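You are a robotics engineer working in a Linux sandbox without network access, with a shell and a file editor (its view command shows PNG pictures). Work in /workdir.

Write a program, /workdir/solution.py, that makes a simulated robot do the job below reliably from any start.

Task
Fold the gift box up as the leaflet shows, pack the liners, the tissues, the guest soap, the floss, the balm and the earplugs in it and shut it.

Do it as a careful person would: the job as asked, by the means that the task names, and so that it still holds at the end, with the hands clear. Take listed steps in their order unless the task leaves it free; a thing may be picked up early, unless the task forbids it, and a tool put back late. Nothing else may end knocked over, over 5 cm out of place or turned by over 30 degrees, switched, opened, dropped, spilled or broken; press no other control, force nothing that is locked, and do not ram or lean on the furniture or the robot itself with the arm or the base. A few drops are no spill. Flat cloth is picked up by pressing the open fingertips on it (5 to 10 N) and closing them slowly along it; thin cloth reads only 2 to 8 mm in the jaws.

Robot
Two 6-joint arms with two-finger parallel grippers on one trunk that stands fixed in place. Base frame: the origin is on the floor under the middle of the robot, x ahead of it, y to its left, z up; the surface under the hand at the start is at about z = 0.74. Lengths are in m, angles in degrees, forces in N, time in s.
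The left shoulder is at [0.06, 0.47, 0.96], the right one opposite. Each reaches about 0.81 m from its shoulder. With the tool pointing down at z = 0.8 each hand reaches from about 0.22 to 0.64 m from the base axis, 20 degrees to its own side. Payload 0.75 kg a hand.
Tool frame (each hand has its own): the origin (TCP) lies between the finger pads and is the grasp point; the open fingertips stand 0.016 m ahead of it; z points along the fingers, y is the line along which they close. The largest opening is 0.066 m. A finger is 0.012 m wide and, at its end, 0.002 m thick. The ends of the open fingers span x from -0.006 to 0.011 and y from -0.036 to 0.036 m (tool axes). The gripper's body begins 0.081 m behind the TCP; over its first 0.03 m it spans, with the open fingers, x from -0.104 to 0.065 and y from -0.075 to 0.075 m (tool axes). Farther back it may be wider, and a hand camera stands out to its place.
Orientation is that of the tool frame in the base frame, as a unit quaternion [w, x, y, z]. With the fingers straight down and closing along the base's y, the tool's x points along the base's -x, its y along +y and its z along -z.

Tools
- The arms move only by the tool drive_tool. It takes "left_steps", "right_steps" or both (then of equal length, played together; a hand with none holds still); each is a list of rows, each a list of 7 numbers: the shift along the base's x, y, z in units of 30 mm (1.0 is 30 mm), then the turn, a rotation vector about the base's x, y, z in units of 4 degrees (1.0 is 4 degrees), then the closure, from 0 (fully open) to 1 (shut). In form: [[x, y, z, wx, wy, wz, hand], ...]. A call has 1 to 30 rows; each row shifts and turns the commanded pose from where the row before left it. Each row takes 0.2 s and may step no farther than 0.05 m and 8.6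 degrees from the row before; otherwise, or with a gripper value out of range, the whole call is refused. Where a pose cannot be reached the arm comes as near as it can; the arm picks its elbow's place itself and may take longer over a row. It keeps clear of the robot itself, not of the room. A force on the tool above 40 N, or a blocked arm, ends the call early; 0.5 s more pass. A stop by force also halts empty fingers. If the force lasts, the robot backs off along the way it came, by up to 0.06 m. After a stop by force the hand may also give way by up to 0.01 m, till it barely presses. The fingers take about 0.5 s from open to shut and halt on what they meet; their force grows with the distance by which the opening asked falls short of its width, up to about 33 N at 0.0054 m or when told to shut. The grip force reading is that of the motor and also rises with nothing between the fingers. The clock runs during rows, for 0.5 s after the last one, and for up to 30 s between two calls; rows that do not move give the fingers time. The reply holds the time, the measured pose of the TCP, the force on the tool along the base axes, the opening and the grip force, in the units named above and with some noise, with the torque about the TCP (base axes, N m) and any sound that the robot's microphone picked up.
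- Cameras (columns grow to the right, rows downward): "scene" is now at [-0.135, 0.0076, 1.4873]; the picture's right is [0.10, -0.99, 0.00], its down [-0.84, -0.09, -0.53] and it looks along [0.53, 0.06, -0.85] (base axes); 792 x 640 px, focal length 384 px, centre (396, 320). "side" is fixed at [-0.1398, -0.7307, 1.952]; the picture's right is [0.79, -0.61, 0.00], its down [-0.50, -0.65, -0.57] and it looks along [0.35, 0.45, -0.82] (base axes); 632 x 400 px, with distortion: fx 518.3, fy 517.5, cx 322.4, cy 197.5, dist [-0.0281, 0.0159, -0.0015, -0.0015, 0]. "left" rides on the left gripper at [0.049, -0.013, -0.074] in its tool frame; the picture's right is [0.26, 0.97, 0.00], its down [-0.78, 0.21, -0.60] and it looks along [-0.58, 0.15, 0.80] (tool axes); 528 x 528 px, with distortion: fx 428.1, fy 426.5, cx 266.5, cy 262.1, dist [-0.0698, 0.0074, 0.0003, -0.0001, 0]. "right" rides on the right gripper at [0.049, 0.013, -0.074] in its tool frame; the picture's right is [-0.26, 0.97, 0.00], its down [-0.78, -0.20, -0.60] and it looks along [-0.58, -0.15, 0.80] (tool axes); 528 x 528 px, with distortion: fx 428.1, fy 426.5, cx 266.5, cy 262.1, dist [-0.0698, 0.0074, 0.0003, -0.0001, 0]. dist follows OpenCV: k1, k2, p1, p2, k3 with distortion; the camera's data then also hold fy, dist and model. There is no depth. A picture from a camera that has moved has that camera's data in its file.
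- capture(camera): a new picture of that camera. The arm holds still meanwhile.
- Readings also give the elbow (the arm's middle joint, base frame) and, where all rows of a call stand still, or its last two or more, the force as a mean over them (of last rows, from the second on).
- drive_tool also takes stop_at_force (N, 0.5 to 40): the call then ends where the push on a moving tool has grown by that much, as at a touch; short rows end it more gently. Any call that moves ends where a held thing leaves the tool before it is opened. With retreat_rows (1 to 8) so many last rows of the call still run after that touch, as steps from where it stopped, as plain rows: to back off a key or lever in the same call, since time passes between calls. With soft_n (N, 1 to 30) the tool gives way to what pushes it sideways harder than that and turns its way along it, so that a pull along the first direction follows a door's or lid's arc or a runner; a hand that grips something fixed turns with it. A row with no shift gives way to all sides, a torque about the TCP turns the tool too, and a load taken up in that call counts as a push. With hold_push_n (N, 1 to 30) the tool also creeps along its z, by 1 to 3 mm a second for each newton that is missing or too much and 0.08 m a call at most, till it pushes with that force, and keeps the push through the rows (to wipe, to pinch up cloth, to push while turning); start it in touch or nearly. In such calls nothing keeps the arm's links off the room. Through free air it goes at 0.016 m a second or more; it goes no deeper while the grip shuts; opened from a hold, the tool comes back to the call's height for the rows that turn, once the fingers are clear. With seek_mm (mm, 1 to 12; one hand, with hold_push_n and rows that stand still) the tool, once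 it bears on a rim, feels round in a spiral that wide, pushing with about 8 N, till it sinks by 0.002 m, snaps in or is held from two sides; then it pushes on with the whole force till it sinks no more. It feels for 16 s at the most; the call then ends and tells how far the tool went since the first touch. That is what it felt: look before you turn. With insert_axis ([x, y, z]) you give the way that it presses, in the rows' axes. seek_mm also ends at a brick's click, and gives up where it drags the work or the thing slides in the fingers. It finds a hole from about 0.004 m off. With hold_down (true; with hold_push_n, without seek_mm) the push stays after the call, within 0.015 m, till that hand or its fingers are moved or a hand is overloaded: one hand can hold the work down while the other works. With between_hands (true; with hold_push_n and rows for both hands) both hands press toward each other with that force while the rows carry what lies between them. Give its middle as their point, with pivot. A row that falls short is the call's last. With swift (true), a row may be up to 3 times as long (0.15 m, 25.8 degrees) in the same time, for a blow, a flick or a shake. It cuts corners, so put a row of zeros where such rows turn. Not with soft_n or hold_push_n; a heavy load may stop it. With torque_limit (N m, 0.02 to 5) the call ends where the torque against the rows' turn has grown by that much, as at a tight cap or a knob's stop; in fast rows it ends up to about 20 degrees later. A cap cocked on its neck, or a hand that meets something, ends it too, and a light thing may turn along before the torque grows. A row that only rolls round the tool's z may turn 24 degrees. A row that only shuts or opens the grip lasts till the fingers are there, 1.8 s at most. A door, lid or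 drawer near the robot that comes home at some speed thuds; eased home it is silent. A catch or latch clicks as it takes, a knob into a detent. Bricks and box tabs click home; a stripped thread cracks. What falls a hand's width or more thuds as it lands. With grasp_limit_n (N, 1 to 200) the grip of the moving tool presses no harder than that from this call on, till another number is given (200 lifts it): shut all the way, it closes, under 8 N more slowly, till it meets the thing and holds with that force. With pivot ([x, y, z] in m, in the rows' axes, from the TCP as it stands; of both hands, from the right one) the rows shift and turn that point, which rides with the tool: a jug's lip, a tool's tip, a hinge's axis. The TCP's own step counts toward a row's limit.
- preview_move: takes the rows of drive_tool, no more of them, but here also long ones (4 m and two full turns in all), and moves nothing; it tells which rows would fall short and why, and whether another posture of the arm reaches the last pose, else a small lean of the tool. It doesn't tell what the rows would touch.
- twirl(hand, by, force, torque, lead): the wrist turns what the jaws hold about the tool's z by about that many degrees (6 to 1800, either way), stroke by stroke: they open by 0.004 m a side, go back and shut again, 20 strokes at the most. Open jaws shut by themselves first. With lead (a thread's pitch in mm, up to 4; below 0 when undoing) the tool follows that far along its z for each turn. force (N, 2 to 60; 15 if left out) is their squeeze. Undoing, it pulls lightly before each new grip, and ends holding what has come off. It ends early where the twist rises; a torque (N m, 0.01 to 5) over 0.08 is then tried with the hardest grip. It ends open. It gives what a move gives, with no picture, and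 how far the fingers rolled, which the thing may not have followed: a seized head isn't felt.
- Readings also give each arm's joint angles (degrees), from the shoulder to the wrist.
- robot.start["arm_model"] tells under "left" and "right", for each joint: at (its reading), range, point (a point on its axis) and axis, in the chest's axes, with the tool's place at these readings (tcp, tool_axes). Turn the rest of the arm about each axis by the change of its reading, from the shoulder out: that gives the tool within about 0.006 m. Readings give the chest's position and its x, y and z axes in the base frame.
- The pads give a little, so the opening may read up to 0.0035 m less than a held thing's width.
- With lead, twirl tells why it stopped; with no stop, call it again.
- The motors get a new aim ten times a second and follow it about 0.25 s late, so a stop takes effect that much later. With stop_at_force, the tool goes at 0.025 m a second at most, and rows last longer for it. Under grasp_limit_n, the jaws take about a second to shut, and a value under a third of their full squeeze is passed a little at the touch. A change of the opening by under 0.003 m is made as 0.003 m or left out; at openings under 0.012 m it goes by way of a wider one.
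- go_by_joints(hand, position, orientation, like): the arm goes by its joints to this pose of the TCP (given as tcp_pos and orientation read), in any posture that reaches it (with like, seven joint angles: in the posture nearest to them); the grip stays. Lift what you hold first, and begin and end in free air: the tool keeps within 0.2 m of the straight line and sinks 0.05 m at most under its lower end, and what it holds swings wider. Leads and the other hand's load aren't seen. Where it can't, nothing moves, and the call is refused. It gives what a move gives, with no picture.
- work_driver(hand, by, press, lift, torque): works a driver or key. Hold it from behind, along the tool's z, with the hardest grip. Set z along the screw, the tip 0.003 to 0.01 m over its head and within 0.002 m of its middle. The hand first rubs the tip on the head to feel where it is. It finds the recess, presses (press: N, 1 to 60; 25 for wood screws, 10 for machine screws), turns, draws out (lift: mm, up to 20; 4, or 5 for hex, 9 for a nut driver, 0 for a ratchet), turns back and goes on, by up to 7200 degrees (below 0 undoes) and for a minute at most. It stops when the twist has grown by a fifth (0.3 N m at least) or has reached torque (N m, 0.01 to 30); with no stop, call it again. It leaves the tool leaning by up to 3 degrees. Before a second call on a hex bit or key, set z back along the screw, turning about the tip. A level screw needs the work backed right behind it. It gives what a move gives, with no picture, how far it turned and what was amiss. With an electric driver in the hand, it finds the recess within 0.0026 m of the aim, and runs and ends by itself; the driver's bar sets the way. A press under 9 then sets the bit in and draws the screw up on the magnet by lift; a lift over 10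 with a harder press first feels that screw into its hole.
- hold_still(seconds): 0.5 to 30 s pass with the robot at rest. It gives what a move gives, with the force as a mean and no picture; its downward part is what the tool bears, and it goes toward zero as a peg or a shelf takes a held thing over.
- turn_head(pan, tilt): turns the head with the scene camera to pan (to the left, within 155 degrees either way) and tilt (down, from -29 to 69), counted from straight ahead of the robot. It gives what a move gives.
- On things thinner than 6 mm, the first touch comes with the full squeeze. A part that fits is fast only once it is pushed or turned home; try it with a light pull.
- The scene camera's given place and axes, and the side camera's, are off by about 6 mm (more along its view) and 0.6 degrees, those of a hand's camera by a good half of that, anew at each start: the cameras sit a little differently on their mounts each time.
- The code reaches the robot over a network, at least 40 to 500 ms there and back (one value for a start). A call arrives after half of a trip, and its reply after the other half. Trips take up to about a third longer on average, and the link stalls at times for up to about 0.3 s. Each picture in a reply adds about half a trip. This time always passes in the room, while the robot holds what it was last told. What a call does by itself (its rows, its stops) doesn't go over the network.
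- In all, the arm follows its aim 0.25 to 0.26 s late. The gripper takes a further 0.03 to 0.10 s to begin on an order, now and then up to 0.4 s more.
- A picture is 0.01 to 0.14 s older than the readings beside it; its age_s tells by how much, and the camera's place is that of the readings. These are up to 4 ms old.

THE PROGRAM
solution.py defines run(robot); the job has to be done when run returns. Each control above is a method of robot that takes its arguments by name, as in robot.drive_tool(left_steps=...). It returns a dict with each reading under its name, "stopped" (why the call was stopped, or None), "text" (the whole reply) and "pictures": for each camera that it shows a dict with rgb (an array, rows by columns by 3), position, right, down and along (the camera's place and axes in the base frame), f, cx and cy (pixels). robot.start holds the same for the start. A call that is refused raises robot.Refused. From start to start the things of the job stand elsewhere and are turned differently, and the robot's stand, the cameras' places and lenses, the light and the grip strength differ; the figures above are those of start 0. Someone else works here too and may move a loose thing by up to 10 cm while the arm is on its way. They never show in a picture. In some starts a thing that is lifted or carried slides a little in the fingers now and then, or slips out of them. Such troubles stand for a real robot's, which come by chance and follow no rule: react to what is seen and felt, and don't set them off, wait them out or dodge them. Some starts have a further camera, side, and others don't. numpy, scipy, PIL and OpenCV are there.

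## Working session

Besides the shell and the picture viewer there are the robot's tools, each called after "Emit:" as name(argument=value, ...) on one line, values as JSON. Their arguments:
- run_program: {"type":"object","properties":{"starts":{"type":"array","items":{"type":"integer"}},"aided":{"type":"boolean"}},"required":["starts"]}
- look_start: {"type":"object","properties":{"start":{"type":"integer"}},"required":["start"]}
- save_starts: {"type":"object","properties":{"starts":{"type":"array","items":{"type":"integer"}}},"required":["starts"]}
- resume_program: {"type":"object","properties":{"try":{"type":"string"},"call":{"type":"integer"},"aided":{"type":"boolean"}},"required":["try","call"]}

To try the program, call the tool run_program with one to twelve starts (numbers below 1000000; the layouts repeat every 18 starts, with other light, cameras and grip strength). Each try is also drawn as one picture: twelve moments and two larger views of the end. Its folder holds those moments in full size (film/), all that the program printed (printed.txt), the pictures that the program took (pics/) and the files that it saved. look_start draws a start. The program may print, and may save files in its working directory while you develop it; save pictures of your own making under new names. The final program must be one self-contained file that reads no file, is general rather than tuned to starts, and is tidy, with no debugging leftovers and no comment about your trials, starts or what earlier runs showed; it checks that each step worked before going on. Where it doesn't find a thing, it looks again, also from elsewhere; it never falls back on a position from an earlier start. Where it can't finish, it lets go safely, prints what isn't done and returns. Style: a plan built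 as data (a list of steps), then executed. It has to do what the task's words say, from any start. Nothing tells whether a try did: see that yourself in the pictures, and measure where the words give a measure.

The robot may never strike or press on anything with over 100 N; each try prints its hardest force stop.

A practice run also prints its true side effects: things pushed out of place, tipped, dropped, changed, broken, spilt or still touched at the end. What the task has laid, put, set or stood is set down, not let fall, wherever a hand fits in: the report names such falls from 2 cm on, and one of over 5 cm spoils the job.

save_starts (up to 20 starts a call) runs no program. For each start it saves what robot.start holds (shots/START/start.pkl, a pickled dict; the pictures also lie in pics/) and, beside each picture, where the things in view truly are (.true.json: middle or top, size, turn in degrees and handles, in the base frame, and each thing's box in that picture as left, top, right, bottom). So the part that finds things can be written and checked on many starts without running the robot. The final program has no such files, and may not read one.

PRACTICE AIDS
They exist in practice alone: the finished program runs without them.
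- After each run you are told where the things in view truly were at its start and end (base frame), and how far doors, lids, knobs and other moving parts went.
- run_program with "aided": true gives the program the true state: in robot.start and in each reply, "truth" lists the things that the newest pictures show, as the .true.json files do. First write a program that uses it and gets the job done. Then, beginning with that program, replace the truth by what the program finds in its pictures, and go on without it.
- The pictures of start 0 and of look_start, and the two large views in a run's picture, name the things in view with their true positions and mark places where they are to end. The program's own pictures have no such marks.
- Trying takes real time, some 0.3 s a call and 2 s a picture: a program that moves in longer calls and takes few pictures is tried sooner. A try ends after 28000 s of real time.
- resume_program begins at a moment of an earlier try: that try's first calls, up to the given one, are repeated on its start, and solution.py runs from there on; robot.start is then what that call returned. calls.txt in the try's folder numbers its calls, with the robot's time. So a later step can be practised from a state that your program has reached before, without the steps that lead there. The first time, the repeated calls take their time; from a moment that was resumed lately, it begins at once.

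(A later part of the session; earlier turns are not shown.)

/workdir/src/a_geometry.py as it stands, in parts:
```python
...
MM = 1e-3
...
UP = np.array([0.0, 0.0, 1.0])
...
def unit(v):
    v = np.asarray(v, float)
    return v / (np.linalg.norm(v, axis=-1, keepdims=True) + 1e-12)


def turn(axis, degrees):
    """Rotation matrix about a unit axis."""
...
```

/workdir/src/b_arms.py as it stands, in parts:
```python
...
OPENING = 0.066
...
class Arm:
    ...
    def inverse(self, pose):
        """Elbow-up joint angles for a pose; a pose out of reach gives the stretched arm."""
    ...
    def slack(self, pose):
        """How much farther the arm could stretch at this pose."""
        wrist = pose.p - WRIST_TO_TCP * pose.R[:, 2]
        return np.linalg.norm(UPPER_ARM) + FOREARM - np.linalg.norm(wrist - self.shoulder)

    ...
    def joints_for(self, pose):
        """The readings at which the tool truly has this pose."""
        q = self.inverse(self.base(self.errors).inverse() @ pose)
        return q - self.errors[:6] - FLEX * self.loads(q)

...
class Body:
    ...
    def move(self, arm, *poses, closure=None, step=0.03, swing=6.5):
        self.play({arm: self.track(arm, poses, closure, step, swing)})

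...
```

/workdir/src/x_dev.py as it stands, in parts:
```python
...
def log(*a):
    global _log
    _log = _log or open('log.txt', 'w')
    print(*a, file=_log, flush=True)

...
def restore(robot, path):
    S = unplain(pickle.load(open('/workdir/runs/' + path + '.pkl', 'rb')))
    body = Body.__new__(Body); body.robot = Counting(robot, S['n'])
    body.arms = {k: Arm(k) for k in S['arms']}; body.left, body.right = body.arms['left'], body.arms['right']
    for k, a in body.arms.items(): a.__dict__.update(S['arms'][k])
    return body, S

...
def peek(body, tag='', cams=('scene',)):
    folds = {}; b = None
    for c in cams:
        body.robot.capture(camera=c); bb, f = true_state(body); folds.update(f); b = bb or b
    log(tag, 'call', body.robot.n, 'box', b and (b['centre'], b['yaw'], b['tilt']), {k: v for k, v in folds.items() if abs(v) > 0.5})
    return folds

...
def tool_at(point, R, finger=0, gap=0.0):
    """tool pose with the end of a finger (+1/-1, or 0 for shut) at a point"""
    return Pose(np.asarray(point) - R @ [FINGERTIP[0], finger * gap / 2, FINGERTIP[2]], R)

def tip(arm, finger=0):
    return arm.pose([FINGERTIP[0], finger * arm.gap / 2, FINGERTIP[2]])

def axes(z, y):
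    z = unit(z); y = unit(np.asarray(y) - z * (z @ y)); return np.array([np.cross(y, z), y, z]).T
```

View /workdir/v/a.png

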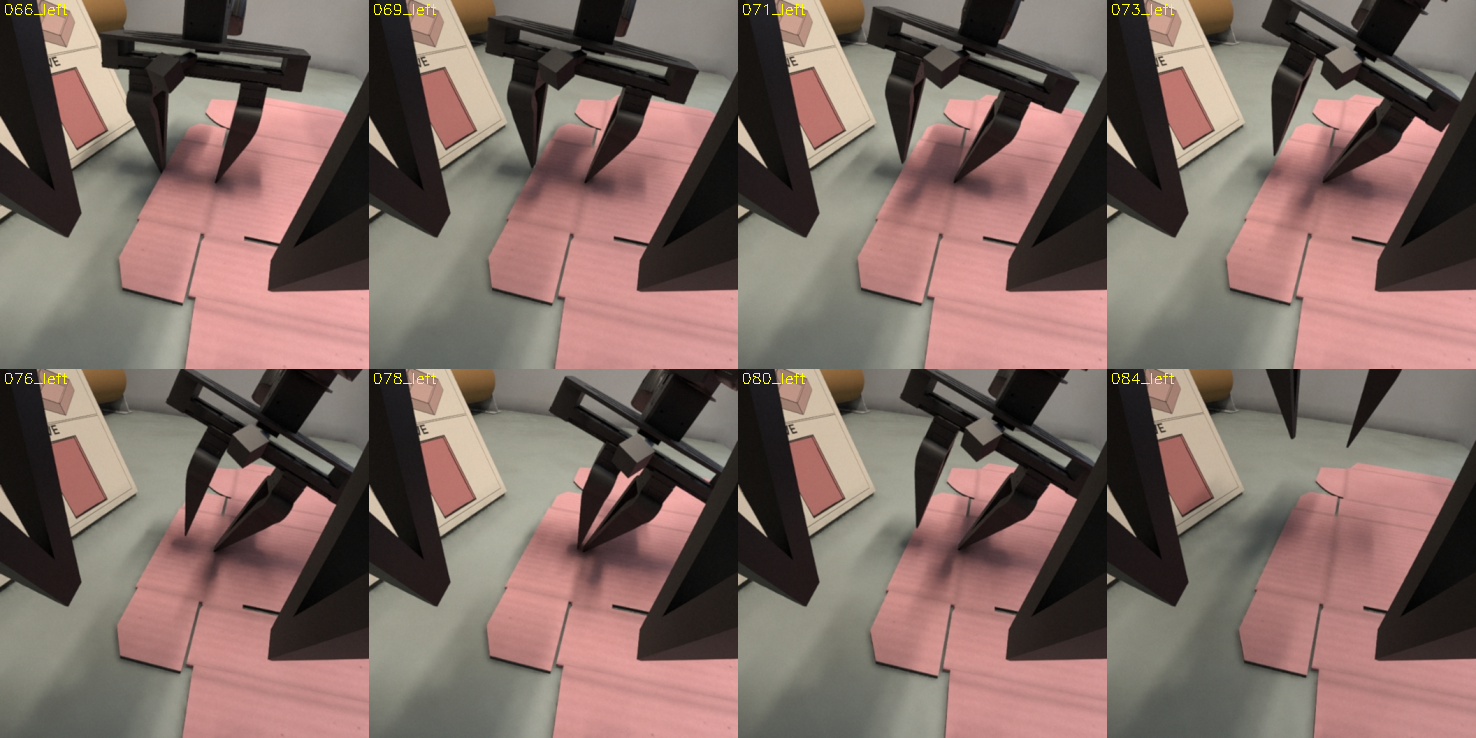

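```bash
cd /workdir && ls && wc -l src/*.py && cat mk.sh && cat src/a_geometry.py src/b_arms.py
```

```text
allv.pkl
cal_003_start13.pkl
cal_003_start16.pkl
cal_003_start6.pkl
dev.py
exp.py
kin.py
lg
lib0.py
mk.sh
pics
runs
sheet.py
shots
show.py
solution.py
src
start0
t1.py
t10.py
t11.py
t12.py
t2.py
t3.py
t4.py
t5.py
t6.py
t7.py
t8.py
t9.py
v
   99 src/a_geometry.py
  221 src/b_arms.py
   92 src/c_box.py
  195 src/d_sight.py
   95 src/x_dev.py
  702 total
#!/bin/bash
cd /workdir; cat src/[a-w]_*.py src/x_dev.py $1 > solution.py; python3 -c "import solution"
import cv2
import numpy as np
from scipy.ndimage import gaussian_filter, map_coordinates
from scipy.optimize import least_squares
from scipy.spatial.transform import Rotation

# ---------------------------------------------------------------- geometry

MM = 1e-3
TABLE = 0.74
UP = np.array([0.0, 0.0, 1.0])
DOWN = np.diag([-1.0, 1.0, -1.0])


class Trouble(Exception):
    """A step did not work and could not be put right."""


def unit(v):
    v = np.asarray(v, float)
    return v / (np.linalg.norm(v, axis=-1, keepdims=True) + 1e-12)


def turn(axis, degrees):
    """Rotation matrix about a unit axis."""
    x, y, z = axis
    c, s = np.cos(np.radians(degrees)), np.sin(np.radians(degrees))
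    k = 1 - c
    return np.array([[c + x * x * k, x * y * k - z * s, x * z * k + y * s],
                     [x * y * k + z * s, c + y * y * k, y * z * k - x * s],
                     [x * z * k - y * s, y * z * k + x * s, c + z * z * k]])


def rot_x(degrees):
    return turn((1, 0, 0), degrees)


def rot_y(degrees):
    return turn((0, 1, 0), degrees)


def rot_z(degrees):
    return turn((0, 0, 1), degrees)


def from_vector(degrees):
    size = float(np.linalg.norm(degrees))
    return turn(np.asarray(degrees) / size, size) if size > 1e-12 else np.eye(3)


def to_vector(matrix):
    return Rotation.from_matrix(matrix).as_rotvec(degrees=True)


def wrap(degrees, period=360.0):
    return (degrees + period / 2) % period - period / 2


class Pose:
    """A frame: its origin p and its axes, the columns of R."""

    def __init__(self, p=(0, 0, 0), R=None):
        self.p = np.array(p, float)
        self.R = np.eye(3) if R is None else np.array(R, float)

    def __matmul__(self, other):
        return Pose(self.p + self.R @ other.p, self.R @ other.R)

    def __call__(self, points):
        return np.asarray(points, float) @ self.R.T + self.p

    def inverse(self):
        return Pose(-self.R.T @ self.p, self.R.T)

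    def shifted(self, by):
        return Pose(self.p + by, self.R)

    def toward(self, other, share):
        swing = to_vector(other.R @ self.R.T)
        return Pose(self.p + share * (other.p - self.p), from_vector(share * swing) @ self.R)

    def gap(self, other):
        """Distance and angle to another frame."""
        return np.linalg.norm(other.p - self.p), np.linalg.norm(to_vector(other.R @ self.R.T))


def about(point, axis, degrees):
    """The motion that turns about a line."""
    R = turn(axis, degrees)
    return Pose(np.asarray(point) - R @ point, R)


def on_table(x, y, yaw):
    return Pose((x, y, TABLE), rot_z(yaw))


def yaw_of(pose):
    return np.degrees(np.arctan2(pose.R[1, 0], pose.R[0, 0]))


# -------------------------------------------------------------------- arms

UPPER_ARM = np.array([0.0596, 0.0, 0.3])
FOREARM, WRIST_TO_TCP = 0.3, 0.1998
JOINT_RANGE = np.array([[-175, 175], [-104, 70], [2, 178], [-175, 175], [-105, 126], [-175, 175]])
SAG = np.array([0.0, 0.21, 0.09, 1.1, 0.9, 0.0])           # degrees per N m of gravity load
FRICTION = np.array([0.19, 0.38, 0.42, 0.22, 0.28, 0.2])   # dead band in degrees, unloaded
FRICTION_PER_LOAD = np.array([0.0, 0.12, 0.0, 0.0, 0.0, 0.0])
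FLEX = np.array([0.0, 0.0, 0.0, 0.25, 0.3, 0.0])           # unread bending, degrees per N m
OPENING = 0.066
FINGERTIP = np.array([2.6, 33.1, 16.5]) * MM               # middle of an open finger's end


class Arm:
    """One arm's kinematics, the errors of its readings, and what it was last told."""

    def __init__(self, name):
        self.name = name
        self.side = s = 1 if name == 'left' else -1
        self.shoulder = np.array([0.06, 0.47 * s, 0.96])
        axes = [[0.2558 * s, 0.9667, 0], [-0.7755, 0.2052 * s, -0.597], [-0.5771, 0.1526 * s, 0.8023]]
        self.drawn_mount = Pose((0.0485, -0.0129 * s, -0.0741), Rotation.from_matrix(np.transpose(axes)).as_matrix())
        self.errors = np.zeros(17)      # joint offsets; camera turn and shift; base shift and tilt (degrees, mm)
        self.joints = np.zeros(6)       # as last read
        self.told = Pose()              # the commanded pose, in the robot's own terms
        self.aim = Pose()               # where the tool is truly meant to be
        self.trim = np.zeros(3)         # added to the aim against what the servos leave over
        self.meant = np.zeros(6)        # joint angles that the last command was to bring about
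        self.drift = np.zeros(6)        # the way each joint last moved
        self.closure = 0.0
        self.gap = OPENING
        self.force = np.zeros(3)

    def chain(self, q):
        """Points on the joints' axes, the axes, and the tool's pose."""
        s = self.side
        R = rot_z(-s * q[0])
        axes = [np.array([0, 0, -s]), R[:, 1], R[:, 1]]
        R = R @ rot_y(q[1])
        elbow = self.shoulder + R @ UPPER_ARM
        R = R @ rot_y(q[2])
        wrist = elbow + FOREARM * R[:, 2]
        axes.append(-s * R[:, 2])
        R = R @ rot_z(-s * q[3])
        axes.append(R[:, 1])
        R = R @ rot_y(q[4]) @ rot_z(-s * q[5])
        axes.append(-s * R[:, 2])
        points = np.array([self.shoulder, self.shoulder, elbow, wrist, wrist, wrist])
        return points, np.array(axes), Pose(wrist + WRIST_TO_TCP * R[:, 2], R)

    def forward(self, q):
        return self.chain(q)[2]

    def inverse(self, pose):
        """Elbow-up joint angles for a pose; a pose out of reach gives the stretched arm."""
        s = self.side
        w = pose.p - WRIST_TO_TCP * pose.R[:, 2] - self.shoulder
        a, b = np.linalg.norm(UPPER_ARM), FOREARM
        d = min(np.linalg.norm(w), a + b - 1e-6)
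        heading = np.degrees(np.arctan2(w[1], w[0]))
        upper = np.arctan2(np.hypot(w[0], w[1]), w[2]) - np.arccos((a * a + d * d - b * b) / (2 * a * d))
        fore = np.degrees(upper + np.pi - np.arccos((a * a + b * b - d * d) / (2 * a * b)))
        lift = np.degrees(upper - np.arctan2(UPPER_ARM[0], UPPER_ARM[2]))
        M = (rot_z(heading) @ rot_y(fore)).T @ pose.R
        roll = np.degrees(np.arctan2(M[1, 2], M[0, 2]))
        bend = np.degrees(np.arccos(np.clip(M[2, 2], -1, 1)))
        spin = np.degrees(np.arctan2(M[2, 1], -M[2, 0]))
        return np.array([-s * heading, lift, fore - lift, -s * roll, bend, -s * spin])

    def slack(self, pose):
        """How much farther the arm could stretch at this pose."""
        wrist = pose.p - WRIST_TO_TCP * pose.R[:, 2]
        return np.linalg.norm(UPPER_ARM) + FOREARM - np.linalg.norm(wrist - self.shoulder)

    def loads(self, q):
        """Gravity's torque on each joint."""
        points, axes, tool = self.chain(q)
        shoulder, elbow, wrist = points[1], points[2], points[3]
        places = np.array([0.3 * shoulder + 0.7 * elbow, 0.65 * elbow + 0.35 * wrist, 0.15 * elbow + 0.85 * wrist,
                           wrist + 0.05 * tool.R[:, 2], wrist + 0.115 * tool.R[:, 2]])
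        weights = 9.81 * np.array([0.79, 0.32, 0.41, 0.115, 0.55])
        torques = np.zeros(6)
        for j in range(1, 6):
            lever = weights[j - 1:] @ (places[j - 1:] - points[j])
            torques[j] = axes[j][1] * lever[0] - axes[j][0] * lever[1]
        return torques

    def true_pose(self, q, errors=None):
        errors = self.errors if errors is None else errors
        return self.base(errors) @ self.forward(q + errors[:6] + FLEX * self.loads(q))

    def base(self, errors):
        return Pose(self.shoulder + errors[12:15] * MM, from_vector([*errors[15:], 0])) @ Pose(-self.shoulder)

    def mount(self, errors=None):
        errors = self.errors if errors is None else errors
        return Pose(self.drawn_mount.p + errors[9:12] * MM, from_vector(errors[6:9]) @ self.drawn_mount.R)

    def joints_for(self, pose):
        """The readings at which the tool truly has this pose."""
        q = self.inverse(self.base(self.errors).inverse() @ pose)
        return q - self.errors[:6] - FLEX * self.loads(q)

    def reaches(self, pose, margin=3.0):
        q = self.joints_for(pose)
        inside = np.all(q > JOINT_RANGE[:, 0] + margin) and np.all(q < JOINT_RANGE[:, 1] - margin)
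        return bool(inside and self.slack(pose) > 0.004 and q[2] > 20 and q[4] > 8)

    @property
    def pose(self):
        return self.true_pose(self.joints)

    def command_for(self, pose, rest=False):
        """The command that brings the tool to a pose against sag and friction."""
        q = self.joints_for(pose.shifted(self.trim))
        moves = np.abs(q - self.meant) > 0.03
        self.drift = np.zeros(6) if rest else np.where(moves, np.sign(q - self.meant), self.drift)
        self.meant = np.where(moves, q, self.meant)
        load = self.loads(q)
        return self.forward(q + self.drift * (FRICTION + FRICTION_PER_LOAD * np.abs(load)) - SAG * load)

    def read(self, reply):
        w, x, y, z = reply[self.name + '_orientation']
        pose = Pose(reply[self.name + '_tcp_pos'], Rotation.from_quat([x, y, z, w]).as_matrix())
        self.joints = self.refined(np.delete(np.array(reply[self.name + '_joint angles'], float), 2), pose)
        self.gap = reply[self.name + '_finger_gap']
        self.force = np.array(reply[self.name + '_wrist_force'], float)

    def refined(self, q, pose):
        """Joint angles near q that give the tool's reading, which has more digits than theirs."""
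        for _ in range(2):
            points, axes, tool = self.chain(q)
            jacobian = np.vstack([np.cross(axes, tool.p - points).T * np.pi / 180 / MM, axes.T * 2])
            miss = np.r_[(pose.p - tool.p) / MM, to_vector(pose.R @ tool.R.T) * 2]
            q = q + np.linalg.solve(jacobian.T @ jacobian + 0.01 * np.eye(6), jacobian.T @ miss)
        return q


def stroke(start, end, step=0.03, swing=6.5):
    """Poses along a straight move, one a row, without the first."""
    distance, angle = start.gap(end)
    count = max(1, int(np.ceil(distance / step - 1e-9)), int(np.ceil(angle / swing - 1e-9)))
    return [start.toward(end, (i + 1) / count) for i in range(count)]


class Body:
    """Moves both arms through true poses."""

    def __init__(self, robot):
        self.robot = robot
        self.arms = {name: Arm(name) for name in ('left', 'right')}
        self.left, self.right = self.arms['left'], self.arms['right']
        self.reply = None
        self.take(robot.start)

    def take(self, reply):
        self.reply = reply
        for arm in self.arms.values():
            arm.read(reply)
        return reply

    def send_to(self, arm, pose):
        """A move by the joints, after which the commanded pose is known exactly."""
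        x, y, z, w = Rotation.from_matrix(pose.R).as_quat()
        self.take(self.robot.go_by_joints(hand=arm.name, position=[float(v) for v in pose.p],
                                          orientation=[float(v) for v in (w, x, y, z)]))
        arm.told = pose
        self.start_afresh(arm)

    @staticmethod
    def start_afresh(arm):
        arm.aim, arm.meant = arm.pose, arm.joints.copy()
        arm.trim, arm.drift = np.zeros(3), np.zeros(6)

    def play(self, tracks, **options):
        """Runs each arm through its list of (pose, closure); a shorter list waits at its end."""
        tracks = {arm: list(track) for arm, track in tracks.items() if len(track)}
        rows = {arm: [] for arm in tracks}
        for i in range(max(len(track) for track in tracks.values())):
            steps = {}
            for arm, track in tracks.items():
                arm.aim, arm.closure = track[min(i, len(track) - 1)]
                steps[arm] = arm.command_for(arm.aim, rest=i > len(track) + 2)
            count = max(len(stroke(arm.told, steps[arm], 0.048, 8.4)) for arm in tracks)
            for arm, command in steps.items():
                shift = (command.p - arm.told.p) / 0.03 / count
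                swing = to_vector(command.R @ arm.told.R.T) / 4 / count
                rows[arm] += [[*map(float, shift), *map(float, swing), float(arm.closure)]] * count
                arm.told = command
        total = len(next(iter(rows.values())))
        for begin in range(0, total, 30):
            steps = {arm.name + '_steps': rows[arm][begin:begin + 30] for arm in rows}
            reply = self.take(self.robot.drive_tool(**steps, **options))
            if reply['stopped']:
                for arm in rows:
                    arm.told = arm.forward(arm.joints)
                    self.start_afresh(arm)
                raise Trouble('an arm was stopped: ' + str(reply['stopped']))

    def track(self, arm, poses, closure=None, step=0.03, swing=6.5):
        closure = arm.closure if closure is None else closure
        track, last = [], arm.aim
        for pose in poses:
            track += [(between, closure) for between in stroke(last, pose, step, swing)]
            last = pose
        return track

    def move(self, arm, *poses, closure=None, step=0.03, swing=6.5):
        self.play({arm: self.track(arm, poses, closure, step, swing)})

    def settle(self, arm, tolerance=0.7 * MM, tries=4):
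        """Trims the command till the tool, in free air, is where it is meant to be."""
        for _ in range(tries):
            miss = arm.aim.p - arm.pose.p
            if np.linalg.norm(miss) < tolerance:
                break
            arm.trim = np.clip(arm.trim + 0.8 * miss, -0.012, 0.012)
            self.move(arm, arm.aim)
        return np.linalg.norm(arm.aim.p - arm.pose.p)
```

```bash
cd /workdir && cat src/c_box.py src/x_dev.py exp.py
```

```text
# ----------------------------------------------------------------- the box
# Box frame: origin on the table under the floor's middle, y toward the front wall, z up.
# Side +1 is the one at +x. Outlines are those of the flat blank, in mm.

CARD = 1.5 * MM
HALF_WIDTH, HALF_DEPTH, HEIGHT = 101.5 * MM, 76.5 * MM, 51 * MM


def mirrored(half):
    return half + [(-x, y) for x, y in half[::-1]]


def make_panels():
    """Each panel's parent, a point on its crease, the crease's axis, and its outline."""
    panels = {
        'floor': (None, (0, 0), (1, 0), mirrored([(101.5, -76.5), (101.5, 76.5)])),
        'front': ('floor', (0, 76.5), (1, 0), mirrored([(103, 76.5), (103, 126.8)])),
        'rim': ('front', (0, 126.8), (1, 0), mirrored([(99, 126.8), (99, 133.3)])),
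        'inner': ('rim', (0, 133.3), (1, 0), mirrored([(99, 133.3), (96.1, 182.3), (73.5, 182.3), (72, 185.3),
                                                       (40, 185.3), (38.5, 182.3)])),
        'back': ('floor', (0, -76.5), (-1, 0), mirrored([(102.5, -127), (102.5, -76.5)])),
        'lid': ('back', (0, -127), (-1, 0), mirrored([(98, -270.5), (98, -127)])),
        'flap': ('lid', (0, -270.5), (-1, 0), mirrored([(80.8, -312.3), (93, -270.5)])),
    }
    for s, sign in ((1, '+'), (-1, '-')):
        def half(outline):
            return [(s * x, y) for x, y in outline][::s]
        panels['side' + sign] = ('floor', (s * 101.5, 0), (0, -s), half([(101.5, -73.5), (152, -73.5), (152, 73.5), (101.5, 73.5)]))
        panels['front ear' + sign] = ('side' + sign, (0, 73.5), (1, 0),
                                      half([(105, 73.5), (150.1, 73.5), (150.1, 113.7), (140, 133.8), (105, 133.8)]))
        panels['back ear' + sign] = ('side' + sign, (0, -73.5), (-1, 0),
                                     half([(105, -131), (140, -131), (150.1, -111), (150.1, -73.5), (105, -73.5)]))
        panels['wing' + sign] = ('lid', (s * 98, 0), (0, -s), half([(98, -263), (139.5, -247.2), (139.5, -180), (131.5, -162.5),
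                                                                    (122, -147), (112, -137.3), (98, -131.5)]))
    return {name: (parent, np.array([*point, 0]) * MM + UP * CARD / 2, np.array([*axis, 0.0]),
                   np.c_[np.array(outline) * MM, np.full(len(outline), CARD / 2)])
            for name, (parent, point, axis, outline) in panels.items()}


PANELS = make_panels()
SLOTS = [np.array([(37.7, 68.3), (37.7, 72.8), (74.4, 72.8), (74.4, 68.3)])[::s] * [s * MM, MM] for s in (1, -1)]


class Box:
    """Where the box lies and how far each crease is folded."""

    def __init__(self, pose, folds=None):
        self.pose = pose
        self.folds = {name: 0.0 for name in PANELS}
        self.folds.update(folds or {})

    def changed(self, folds):
        return Box(self.pose, {**self.folds, **folds})

    def frames(self):
        """For each panel, the motion from the flat blank's coordinates to the base frame."""
        frames = {}
        for name, (parent, point, axis, _) in PANELS.items():
            frames[name] = frames[parent] @ about(point, axis, self.folds[name]) if parent else self.pose
        return frames


def flat_mask(resolution, margin=0.04):
    """The flat blank as a picture from above, and the box coordinates of its first pixel."""
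    corner = np.array([-0.152, -0.313]) - margin
    size = np.ceil((np.array([0.304, 0.499]) + 2 * margin) / resolution).astype(int)
    mask = np.zeros(size[::-1], np.uint8)
    for _, _, _, outline in PANELS.values():
        cv2.fillPoly(mask, [np.round((outline[:, :2] - corner) / resolution * 16).astype(np.int32)], 1, shift=4)
    return mask, corner


def flat_edges():
    """Points along the flat blank's cut edges, with their outward normals."""
    mask, corner = flat_mask(0.5 * MM)
    points, normals = [], []
    for outline in [panel[3][:, :2] for panel in PANELS.values()] + SLOTS:
        for a, b in zip(outline, np.roll(outline, -1, 0)):
            length = np.linalg.norm(b - a)
            normal = unit([b[1] - a[1], a[0] - b[0]])
            for along in np.arange(3 * MM, length - 2.9 * MM, 5 * MM):
                point = a + unit(b - a) * along
                column, row = np.round((point + 5 * MM * normal - corner) / (0.5 * MM)).astype(int)
                if not mask[row, column] or any(outline is slot for slot in SLOTS):
                    points.append([*point, CARD])
                    normals.append([*normal, 0])
    return np.array(points), np.array(normals)


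FLAT_EDGES = flat_edges()


# ---- development harness
import pickle, os, time, sys
np.set_printoptions(precision=1, suppress=True, linewidth=200)
_log = None
def log(*a):
    global _log
    _log = _log or open('log.txt', 'w')
    print(*a, file=_log, flush=True)

class Counting:
    def __init__(self, robot, n=0):
        self.robot, self.n, self.start, self.Refused, self.truth = robot, n, robot.start, robot.Refused, None
    def __getattr__(self, name):
        def call(**k):
            r = getattr(self.robot, name)(**k); self.n += 1
            if 'truth' in r: self.truth = r['truth']
            return r
        return call

def save(body, name, **more):
    S = dict(n=body.robot.n, arms={k: dict(a.__dict__) for k, a in body.arms.items()}, **more)
    def plain(o):
        if isinstance(o, Pose): return ('Pose', o.p, o.R)
        if isinstance(o, Box): return ('Box', plain(o.pose), o.folds)
        if isinstance(o, dict): return {k: plain(v) for k, v in o.items()}
        return o
    pickle.dump(plain(S), open(name + '.pkl', 'wb')); log('saved', name, 'at call', body.robot.n)

def unplain(o):
    if isinstance(o, tuple) and len(o) and isinstance(o[0], str) and o[0] == 'Pose': return Pose(o[1], o[2])
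    if isinstance(o, tuple) and len(o) and isinstance(o[0], str) and o[0] == 'Box': return Box(unplain(o[1]), o[2])
    if isinstance(o, dict): return {k: unplain(v) for k, v in o.items()}
    return o

def restore(robot, path):
    S = unplain(pickle.load(open('/workdir/runs/' + path + '.pkl', 'rb')))
    body = Body.__new__(Body); body.robot = Counting(robot, S['n'])
    body.arms = {k: Arm(k) for k in S['arms']}; body.left, body.right = body.arms['left'], body.arms['right']
    for k, a in body.arms.items(): a.__dict__.update(S['arms'][k])
    return body, S

SHORT = {'front wall': 'front', 'wall top': 'rim', 'inner wall': 'inner', 'back wall': 'back', 'lid': 'lid', 'lid flap': 'flap'}
for _w, _s in (('left', '+'), ('right', '-')):
    SHORT.update({_w + ' side': 'side' + _s, _w + ' front ear': 'front ear' + _s, _w + ' back ear': 'back ear' + _s, _w + ' lid wing': 'wing' + _s})

def true_state(body):
    T = {t['name']: t for t in body.robot.truth or []}
    folds = {SHORT[n[9:]]: t['now'] for n, t in T.items() if 'now' in t}
    return T.get('gift box'), folds

def peek(body, tag='', cams=('scene',)):
    folds = {}; b = None
    for c in cams:
        body.robot.capture(camera=c); bb, f = true_state(body); folds.update(f); b = bb or b
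    log(tag, 'call', body.robot.n, 'box', b and (b['centre'], b['yaw'], b['tilt']), {k: v for k, v in folds.items() if abs(v) > 0.5})
    return folds

def look(body, arm):
    p = Picture(body.robot.capture(camera=arm.name)['pictures'][arm.name]); p.arm = arm
    p.joints = arm.refined(arm.joints, p.given @ arm.drawn_mount.inverse()); p.pose = arm.true_pose(p.joints) @ arm.mount()
    return p

def dev_calibrate(body, count=7):
    blank, _ = search_blank(Picture(body.robot.start['pictures']['scene']))
    parks = {a: Pose((0.33, 0.42 * a.side, 1.02), DOWN) for a in body.arms.values()}
    for a in parks: body.send_to(a, parks[a])
    rng = np.random.default_rng(1); views = []; fing = {}; arms = list(body.arms.values())
    for arm in (body.right, body.left):
        k = 0
        while k < count:
            R = from_vector(np.r_[rng.uniform(-40, 40, 2), 0]) @ rot_z(rng.uniform(-90, 90) - arm.side * 30) @ DOWN
            cam = Pose((0, 0, 0), R) @ arm.mount()
            if cam.R[2, 2] > -0.65: continue
            tgt = blank([rng.uniform(-.07, .07), rng.uniform(0.05, 0.13), 0])
            pose = Pose(tgt - cam.R[:, 2] * (rng.uniform(0.2, 0.33) if k > 1 else .34) - cam.p, R); q = arm.joints_for(pose); p = pose.p
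            if not arm.reaches(pose) or q[2] < 35 or not 25 < q[4] < 112 or abs(q[3]) > 70 or abs(q[5]) > 130 or p[2] < .83 or not .28 < p[0] < .47 or not .27 < (p - .2 * R[:, 2])[0] < .5: continue
            body.move(arm, pose); body.move(arm, pose); pic = look(body, arm)
            m, miss = match_flat(pic, blank, (60, 45, 30, 20, 12, 6, 3, 2) if k < 2 else (25, 12, 6, 3, 2))
            log(arm.name, 'servo', (arm.pose.p - pose.p) / MM, 'miss', miss)
            if miss < .4: views.append((pic, m)); k += 1; blank, ms = calibrate(arms, views, blank, fing)
        pics = [v[0] for v in views if v[0].arm is arm]; fing[arm] = (pics[0], match_fingers(arm, pics))
        body.move(arm, parks[arm])
    blank, ms = calibrate(arms, views, blank, fing); log(np.array(ms) * 10, blank.p / MM, yaw_of(blank)); log(body.left.errors, body.right.errors)
    return blank

def tool_at(point, R, finger=0, gap=0.0):
    """tool pose with the end of a finger (+1/-1, or 0 for shut) at a point"""
    return Pose(np.asarray(point) - R @ [FINGERTIP[0], finger * gap / 2, FINGERTIP[2]], R)

def tip(arm, finger=0):
    return arm.pose([FINGERTIP[0], finger * arm.gap / 2, FINGERTIP[2]])

def axes(z, y):
    z = unit(z); y = unit(np.asarray(y) - z * (z @ y)); return np.array([np.cross(y, z), y, z]).T
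def closure_for(gap): return float(np.clip(1-gap/OPENING,0,1))
def run(robot):
    body,S=restore(robot,'006_start16/cal'); blank=S['blank']; back=blank.inverse(); R=body.right; L=body.left
    obs=Pose(blank([0.11,0.17,0.09]),rot_z(-90)@rot_y(-20)@DOWN); body.move(L,obs)
    out=blank.R[:,0]; along=blank.R[:,1]
    A=blank([0.098,0.0,0.003])
    def P(tilt,gap,dz=0,dx=0):
        Rm=turn(along,-tilt)@axes(-UP,out)
        return tool_at(A+UP*dz*MM+out*dx*MM,Rm,-1,gap*MM),closure_for(gap*MM)
    def st(tag,pic=True): 
        log(tag,'in',back(tip(R,-1))/MM,'out',back(tip(R,1))/MM,'gap',round(R.gap/MM,1),'F',R.force,'grip',body.reply['right_grasp_force'])
        if pic: peek(body,'    ',('left',))
    body.move(R,P(-2.5,62,80)[0],closure=closure_for(.062)); body.move(R,P(-2.5,62,10)[0],step=.015)
    body.move(R,P(-2.5,62,-7)[0],step=.004); st('down',0)
    for g in (56,52,48): body.play({R:[P(-2.5,g,-7)]*2}); st('squeeze',g==48)
    body.play({R:[P(t,48,-7) for t in np.linspace(0,5,3)]}); st('tilt5')
    body.play({R:[P(t,48,-7) for t in np.linspace(7,10,3)]}); st('tilt10')
    body.play({R:[P(t,48,-7) for t in np.linspace(12,20,5)]}); st('tilt20')
    body.play({R:[P(20,g,-7) for g in np.linspace(45,28,6)]}); st('close28')
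    body.play({R:[P(20,g,-7) for g in np.linspace(24,4,6)]}); st('close4')
    body.play({R:[P(20,g,2) for g in np.linspace(10,40,6)]}); st('open')
    body.move(R,P(0,40,90)[0]); body.robot.hold_still(seconds=3); st('later')
```

View /workdir/start0/pics/000_scene.png

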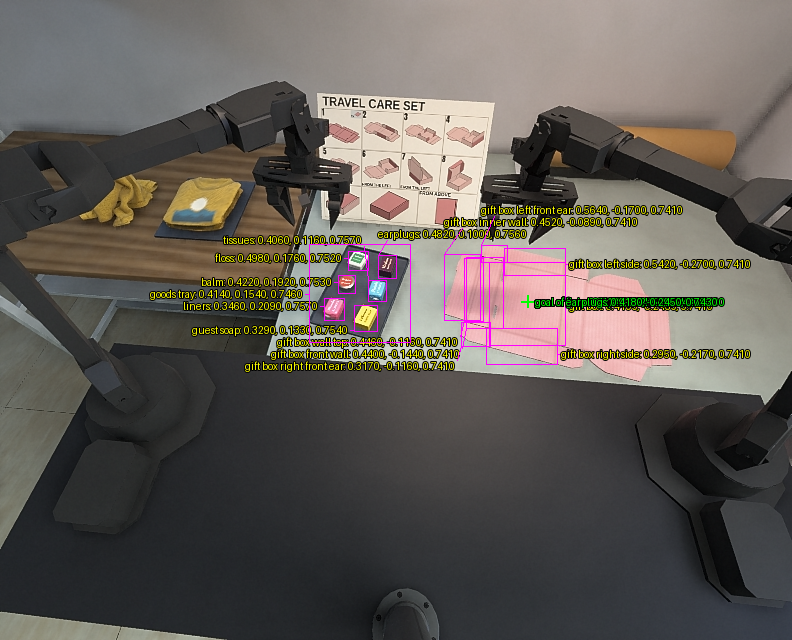

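```bash
cd /workdir && cat > exp.py <<'EOF'
def closure_for(gap): return float(np.clip(1-gap/OPENING,0,1))
def lean(arm, point, deg):
    d = unit((np.asarray(point) - arm.shoulder) * [1,1,0])
    z = d*np.sin(np.radians(deg)) - UP*np.cos(np.radians(deg))
    return axes(z, np.cross(UP, d))
def run(robot):
    body,S=restore(robot,'006_start16/cal'); blank=S['blank']; back=blank.inverse(); R=body.right; L=body.left
    H=blank([-0.01,0.04,0.003]); RL=lean(L,H,40)
    log(L.joints_for(tool_at(H,RL)))
    body.move(L,tool_at(H+UP*.08,RL),closure=1); body.move(L,tool_at(H+UP*.01,RL),step=.015); body.move(L,tool_at(H-UP*.006,RL),step=.004)
    log('hold',back(tip(L))/MM,L.force)
    out=blank.R[:,0]; along=blank.R[:,1]
    def P(x,z,tilt=15,gap=66):
        Rm=turn(along,tilt)@axes(-UP,out)
        return tool_at(blank([x*MM,-0.02,z*MM]),Rm,1,gap*MM)
    def st(tag,pic=True): 
        log(tag,'in',back(tip(R,-1))/MM,'out',back(tip(R,1))/MM,'F',R.force,'L',back(tip(L))/MM,L.force)
        if pic: peek(body,'    ',('scene',))
    log(R.joints_for(P(158,0)),R.slack(P(158,0)))
    body.move(R,P(158,80),closure=0); body.move(R,P(158,10),step=.015)
    body.move(R,P(158,-1),step=.004); st('down',0)
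    body.move(R,P(148,-1),step=.003); st('push')
    body.move(R,P(146,5),P(144,10),step=.003); st('lift10')
    body.move(R,P(140,16),step=.003); st('lift16')
    body.move(R,P(125,16),step=.004); st('in125')
    body.move(R,P(112,25),step=.004); st('in112')
    body.move(R,P(104,35,8),step=.004); st('in104')
    body.move(R,P(150,35,8),step=.01); st('release')
    body.move(R,P(100,35,8),P(90,33,8),step=.008); st('in90')
    body.move(R,P(150,35,8),step=.01); st('release')
    body.move(R,P(100,35,8),P(80,28,8),step=.008); st('in80')
    body.move(R,P(150,35,8),step=.01); st('release')
    body.robot.hold_still(seconds=10); st('later')
EOF
./mk.sh exp.py
```

```text
(no output)
```

Emit:
resume_program(try="006_start16", call=46, aided=true)

```text
start 16: the program ran to its end; ended at 110 s after 30 calls; force stops 0; side effects: care box is still touched; picture: runs/009_start16/film.png
truly, at the start (base frame, m): gift box middle [0.339, -0.138, 0.741], turned -178.0 degrees; liners middle [0.446, 0.136, 0.757], turned -178.0 degrees; gift box inside top [0.339, -0.139, 0.743], turned -178.0 degrees; tissues middle [0.365, 0.212, 0.757], turned -174.0 degrees; guest soap middle [0.444, 0.214, 0.754], turned 178.0 degrees; floss middle [0.29, 0.132, 0.752], turned 87.0 degrees; balm middle [0.368, 0.134, 0.753], turned 102.0 degrees; earplugs middle [0.288, 0.21, 0.756], turned -176.0 degrees; gift box front wall middle [0.336, -0.036, 0.741], turned to -0.0 degrees (shut 90.0, open 0.0); gift box wall top middle [0.336, -0.008, 0.741], turned to -0.0 degrees (shut 90.0, open 0.0); gift box inner wall middle [0.335, 0.02, 0.741], turned to -0.0 degrees (shut 90.0, open 0.0); gift box left front ear middle [0.463, -0.032, 0.741], turned to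 -0.0 degrees (shut 90.0, open 0.0); goods tray middle [0.367, 0.173, 0.746], turned 92.0 degrees; gift box right front ear middle [0.21, -0.039, 0.741], turned to -0.0 degrees (shut 90.0, open 0.0); gift box left side middle [0.466, -0.134, 0.741], turned to 0.0 degrees (shut 90.0, open 0.0); gift box right side middle [0.213, -0.141, 0.741], turned to 0.0 degrees (shut 90.0, open 0.0)
truly, at the end (base frame, m): gift box middle [0.337, -0.145, 0.741], turned 180.0 degrees; liners middle [0.446, 0.136, 0.757], turned -178.0 degrees; gift box inside top [0.337, -0.147, 0.743], turned 180.0 degrees; tissues middle [0.365, 0.212, 0.757], turned -174.0 degrees; guest soap middle [0.444, 0.214, 0.754], turned 178.0 degrees; floss middle [0.29, 0.132, 0.752], turned 87.0 degrees; balm middle [0.368, 0.134, 0.753], turned 102.0 degrees; earplugs middle [0.288, 0.21, 0.756], turned -176.0 degrees; gift box left side middle [0.463, -0.146, 0.741], turned to 0.0 degrees (shut 90.0, open 0.0); gift box front wall middle [0.337, -0.044, 0.741], turned to 0.0 degrees (shut 90.0, open 0.0); gift box wall top middle [0.337, -0.015, 0.742], turned to -0.0 degrees (shut 90.0, open 0.0); gift box left back ear middle [0.463, -0.247, 0.742], turned to 0.0 degrees (shut 90.0, open 0.0); gift box inner wall middle [0.337, 0.013, 0.742], turned to -0.0 degrees (shut 90.0, open 0.0); gift box right side middle [0.21, -0.145, 0.742], turned to 0.0 degrees (shut 90.0, open 0.0); gift box right front ear middle [0.21, -0.043, 0.742], turned to 0.0 degrees (shut 90.0, open 0.0); gift box left front ear middle [0.464, -0.043, 0.741], turned to 0.0 degrees (shut 90.0, open 0.0)
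truly, parts that move: gift box front wall turns from 90 (shut) to 0 (open) degrees: -0 at the start, -0 to -0 on the way, 0 at the end; gift box wall top turns from 90 (shut) to 0 (open) degrees: -0 at the start, -0 to -0 on the way, -0 at the end; gift box inner wall turns from 90 (shut) to 0 (open) degrees: -0 at the start, -0 to -0 on the way, -0 at the end; gift box left front ear turns from 90 (shut) to 0 (open) degrees: -0 at the start, -0 to -0 on the way, 0 at the end; gift box right front ear turns from 90 (shut) to 0 (open) degrees: -0 at the start, -0 to -0 on the way, 0 at the end; gift box left side turns from 90 (shut) to 0 (open) degrees: 0 at the start, 0 to 1.3 on the way, 0 at the end; gift box right side turns from 90 (shut) to 0 (open) degrees: 0 at the start, 0 to 0 on the way, 0 at the end; gift box lid flap turns from 90 (shut) to 0 (open) degrees: 0 at the start, 0 to 0 on the way, 0 at the end
```

```bash
cd /workdir && ./lg
```

```text
[62.9 48.1 84.2  9.3  6.8 -3.6]
hold [-10.5  34.8   5.7] [-6.4 10.1 11.4]
[ 33.8  54.8  60.    9.6  76.3 115.7] 0.04984842697217673
down in [ 92.5 -19.5  17.4] out [155.9 -19.2   0.3] F [-6.6 -5.4  7.6] L [-10.1  34.2   5.4] [-2.9  5.4  8.3]
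push in [ 88.4 -20.4  18.1] out [152.3 -20.9   1.6] F [18.8  9.2 -6.2] L [-11.4  33.5   5.6] [-4.8  6.6  8. ]
     call 54 box ([0.339, -0.143, 0.741], -179.0, 0) {'side+': 1.3}
lift10 in [ 79.5 -19.2  27.7] out [143.3 -19.7  10.5] F [13.3  9.4 -5.5] L [-13.5  32.3   5.6] [-2.8  4.5  6.9]
     call 56 box ([0.336, -0.145, 0.741], 180.0, 0) {}
lift16 in [ 75.3 -19.   33.8] out [139.  -19.3  16.6] F [14.4 10.2 -4.5] L [-13.4  32.3   5.5] [-3.7  5.3  8.1]
     call 58 box ([0.336, -0.145, 0.741], 180.0, 0) {}
in125 in [ 61.1 -18.3  33.5] out [124.9 -18.4  16.4] F [14.5  9.9 -4.4] L [-13.3  32.2   5.5] [-3.2  6.4  7.3]
     call 60 box ([0.336, -0.145, 0.741], 180.0, 0) {}
in112 in [ 48.3 -19.   42.3] out [112.  -19.1  25.3] F [13.   9.  -4.2] L [-13.2  32.3   5.6] [-3.6  4.   8.3]
     call 62 box ([0.336, -0.145, 0.741], 180.0, 0) {}
in104 in [ 39.4 -20.   44.6] out [104.7 -20.   35.4] F [11.7  8.8 -4.2] L [-13.1  32.1   5.6] [-2.5  2.9  8.7]
     call 64 box ([0.336, -0.145, 0.741], 180.0, 0) {}
release in [ 83.  -19.5  43.4] out [148.3 -19.6  34. ] F [-13.7  -8.    2.8] L [-13.   32.1   5.6] [-2.4  3.6  8.2]
     call 66 box ([0.336, -0.145, 0.741], 180.0, 0) {}
in90 in [ 25.1 -18.7  42.4] out [ 90.4 -18.4  33.3] F [10.7  8.5 -5. ] L [-12.9  32.    5.6] [-2.8  3.8  8.1]
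     call 68 box ([0.336, -0.145, 0.741], 180.0, 0) {}
release in [ 83.5 -20.6  42.7] out [148.8 -20.8  33.3] F [-13.5  -8.1   2.1] L [-12.8  31.6   5.5] [-2.3  2.6  8.2]
     call 70 box ([0.337, -0.145, 0.741], 180.0, 0) {}
in80 in [ 14.9 -19.   38.4] out [ 80.3 -19.1  29.2] F [10.   9.1 -4.6] L [-12.9  31.6   5.5] [-3.1  3.5  7.7]
     call 72 box ([0.337, -0.145, 0.741], 180.0, 0) {}
release in [ 82.8 -20.4  44.3] out [148.1 -20.4  34.9] F [-12.2  -9.1   0.9] L [-12.8  31.6   5.5] [-2.3  2.4  8.6]
     call 74 box ([0.337, -0.145, 0.741], 180.0, 0) {}
later in [ 82.8 -20.4  44.3] out [148.1 -20.4  34.9] F [-12.2  -9.1   0.9] L [-12.8  31.6   5.5] [-2.3  2.4  8.6]
     call 76 box ([0.337, -0.145, 0.741], 180.0, 0) {}
```

```bash
cd /workdir && cat >> src/x_dev.py <<'EOF'

def closure_for(gap): return float(np.clip(1-gap/OPENING,0,1))
def lean(arm, point, deg):
    d = unit((np.asarray(point) - arm.shoulder) * [1,1,0])
    z = d*np.sin(np.radians(deg)) - UP*np.cos(np.radians(deg))
    return axes(z, np.cross(UP, d))
EOF
cat > exp.py <<'EOF'
def run(robot):
    body,S=restore(robot,'006_start16/cal'); blank=S['blank']; back=blank.inverse(); R=body.right; L=body.left
    H=blank([-0.01,0.05,0.003]); RL=lean(L,H,22)
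    log(L.joints_for(tool_at(H,RL)),L.slack(tool_at(H,RL)))
    body.move(L,tool_at(H+UP*.08,RL),closure=1); body.move(L,tool_at(H+UP*.01,RL),step=.015); body.move(L,tool_at(H-UP*.006,RL),step=.004)
    log('hold',back(tip(L))/MM,L.force)
    out=-blank.R[:,1]; along=np.cross(UP,out)
    def P(d,z,tilt=15,gap=66):
        Rm=turn(along,tilt)@axes(-UP,-out)
        return tool_at(blank([0.0,-0.3123,0])+out*d*MM+UP*z*MM,Rm,-1,gap*MM)
    def st(tag,pic=True): 
        log(tag,'out',back(tip(R,-1))/MM,'F',R.force,'L',back(tip(L))/MM,L.force)
        if pic: peek(body,'    ',('right',))
    T=50
    log(R.joints_for(P(8,0,T)),R.slack(P(8,0,T)))
    body.move(R,P(12,80,T),closure=0); body.move(R,P(12,10,T),step=.015)
    body.move(R,P(12,-4,T),step=.004); st('down')
    body.move(R,P(-2,-4,T),step=.003); st('push')
    body.move(R,P(-8,-4,T),step=.003); st('push')
    body.move(R,P(-14,-4,T),step=.003); st('push')
    body.move(R,P(-16,3,T),P(-18,10,T),step=.003); st('lift10')
    body.move(R,P(-25,40,T),step=.006); st('lift40')
    peek(body)
EOF
./mk.sh exp.py
```

```text
(no output)
```

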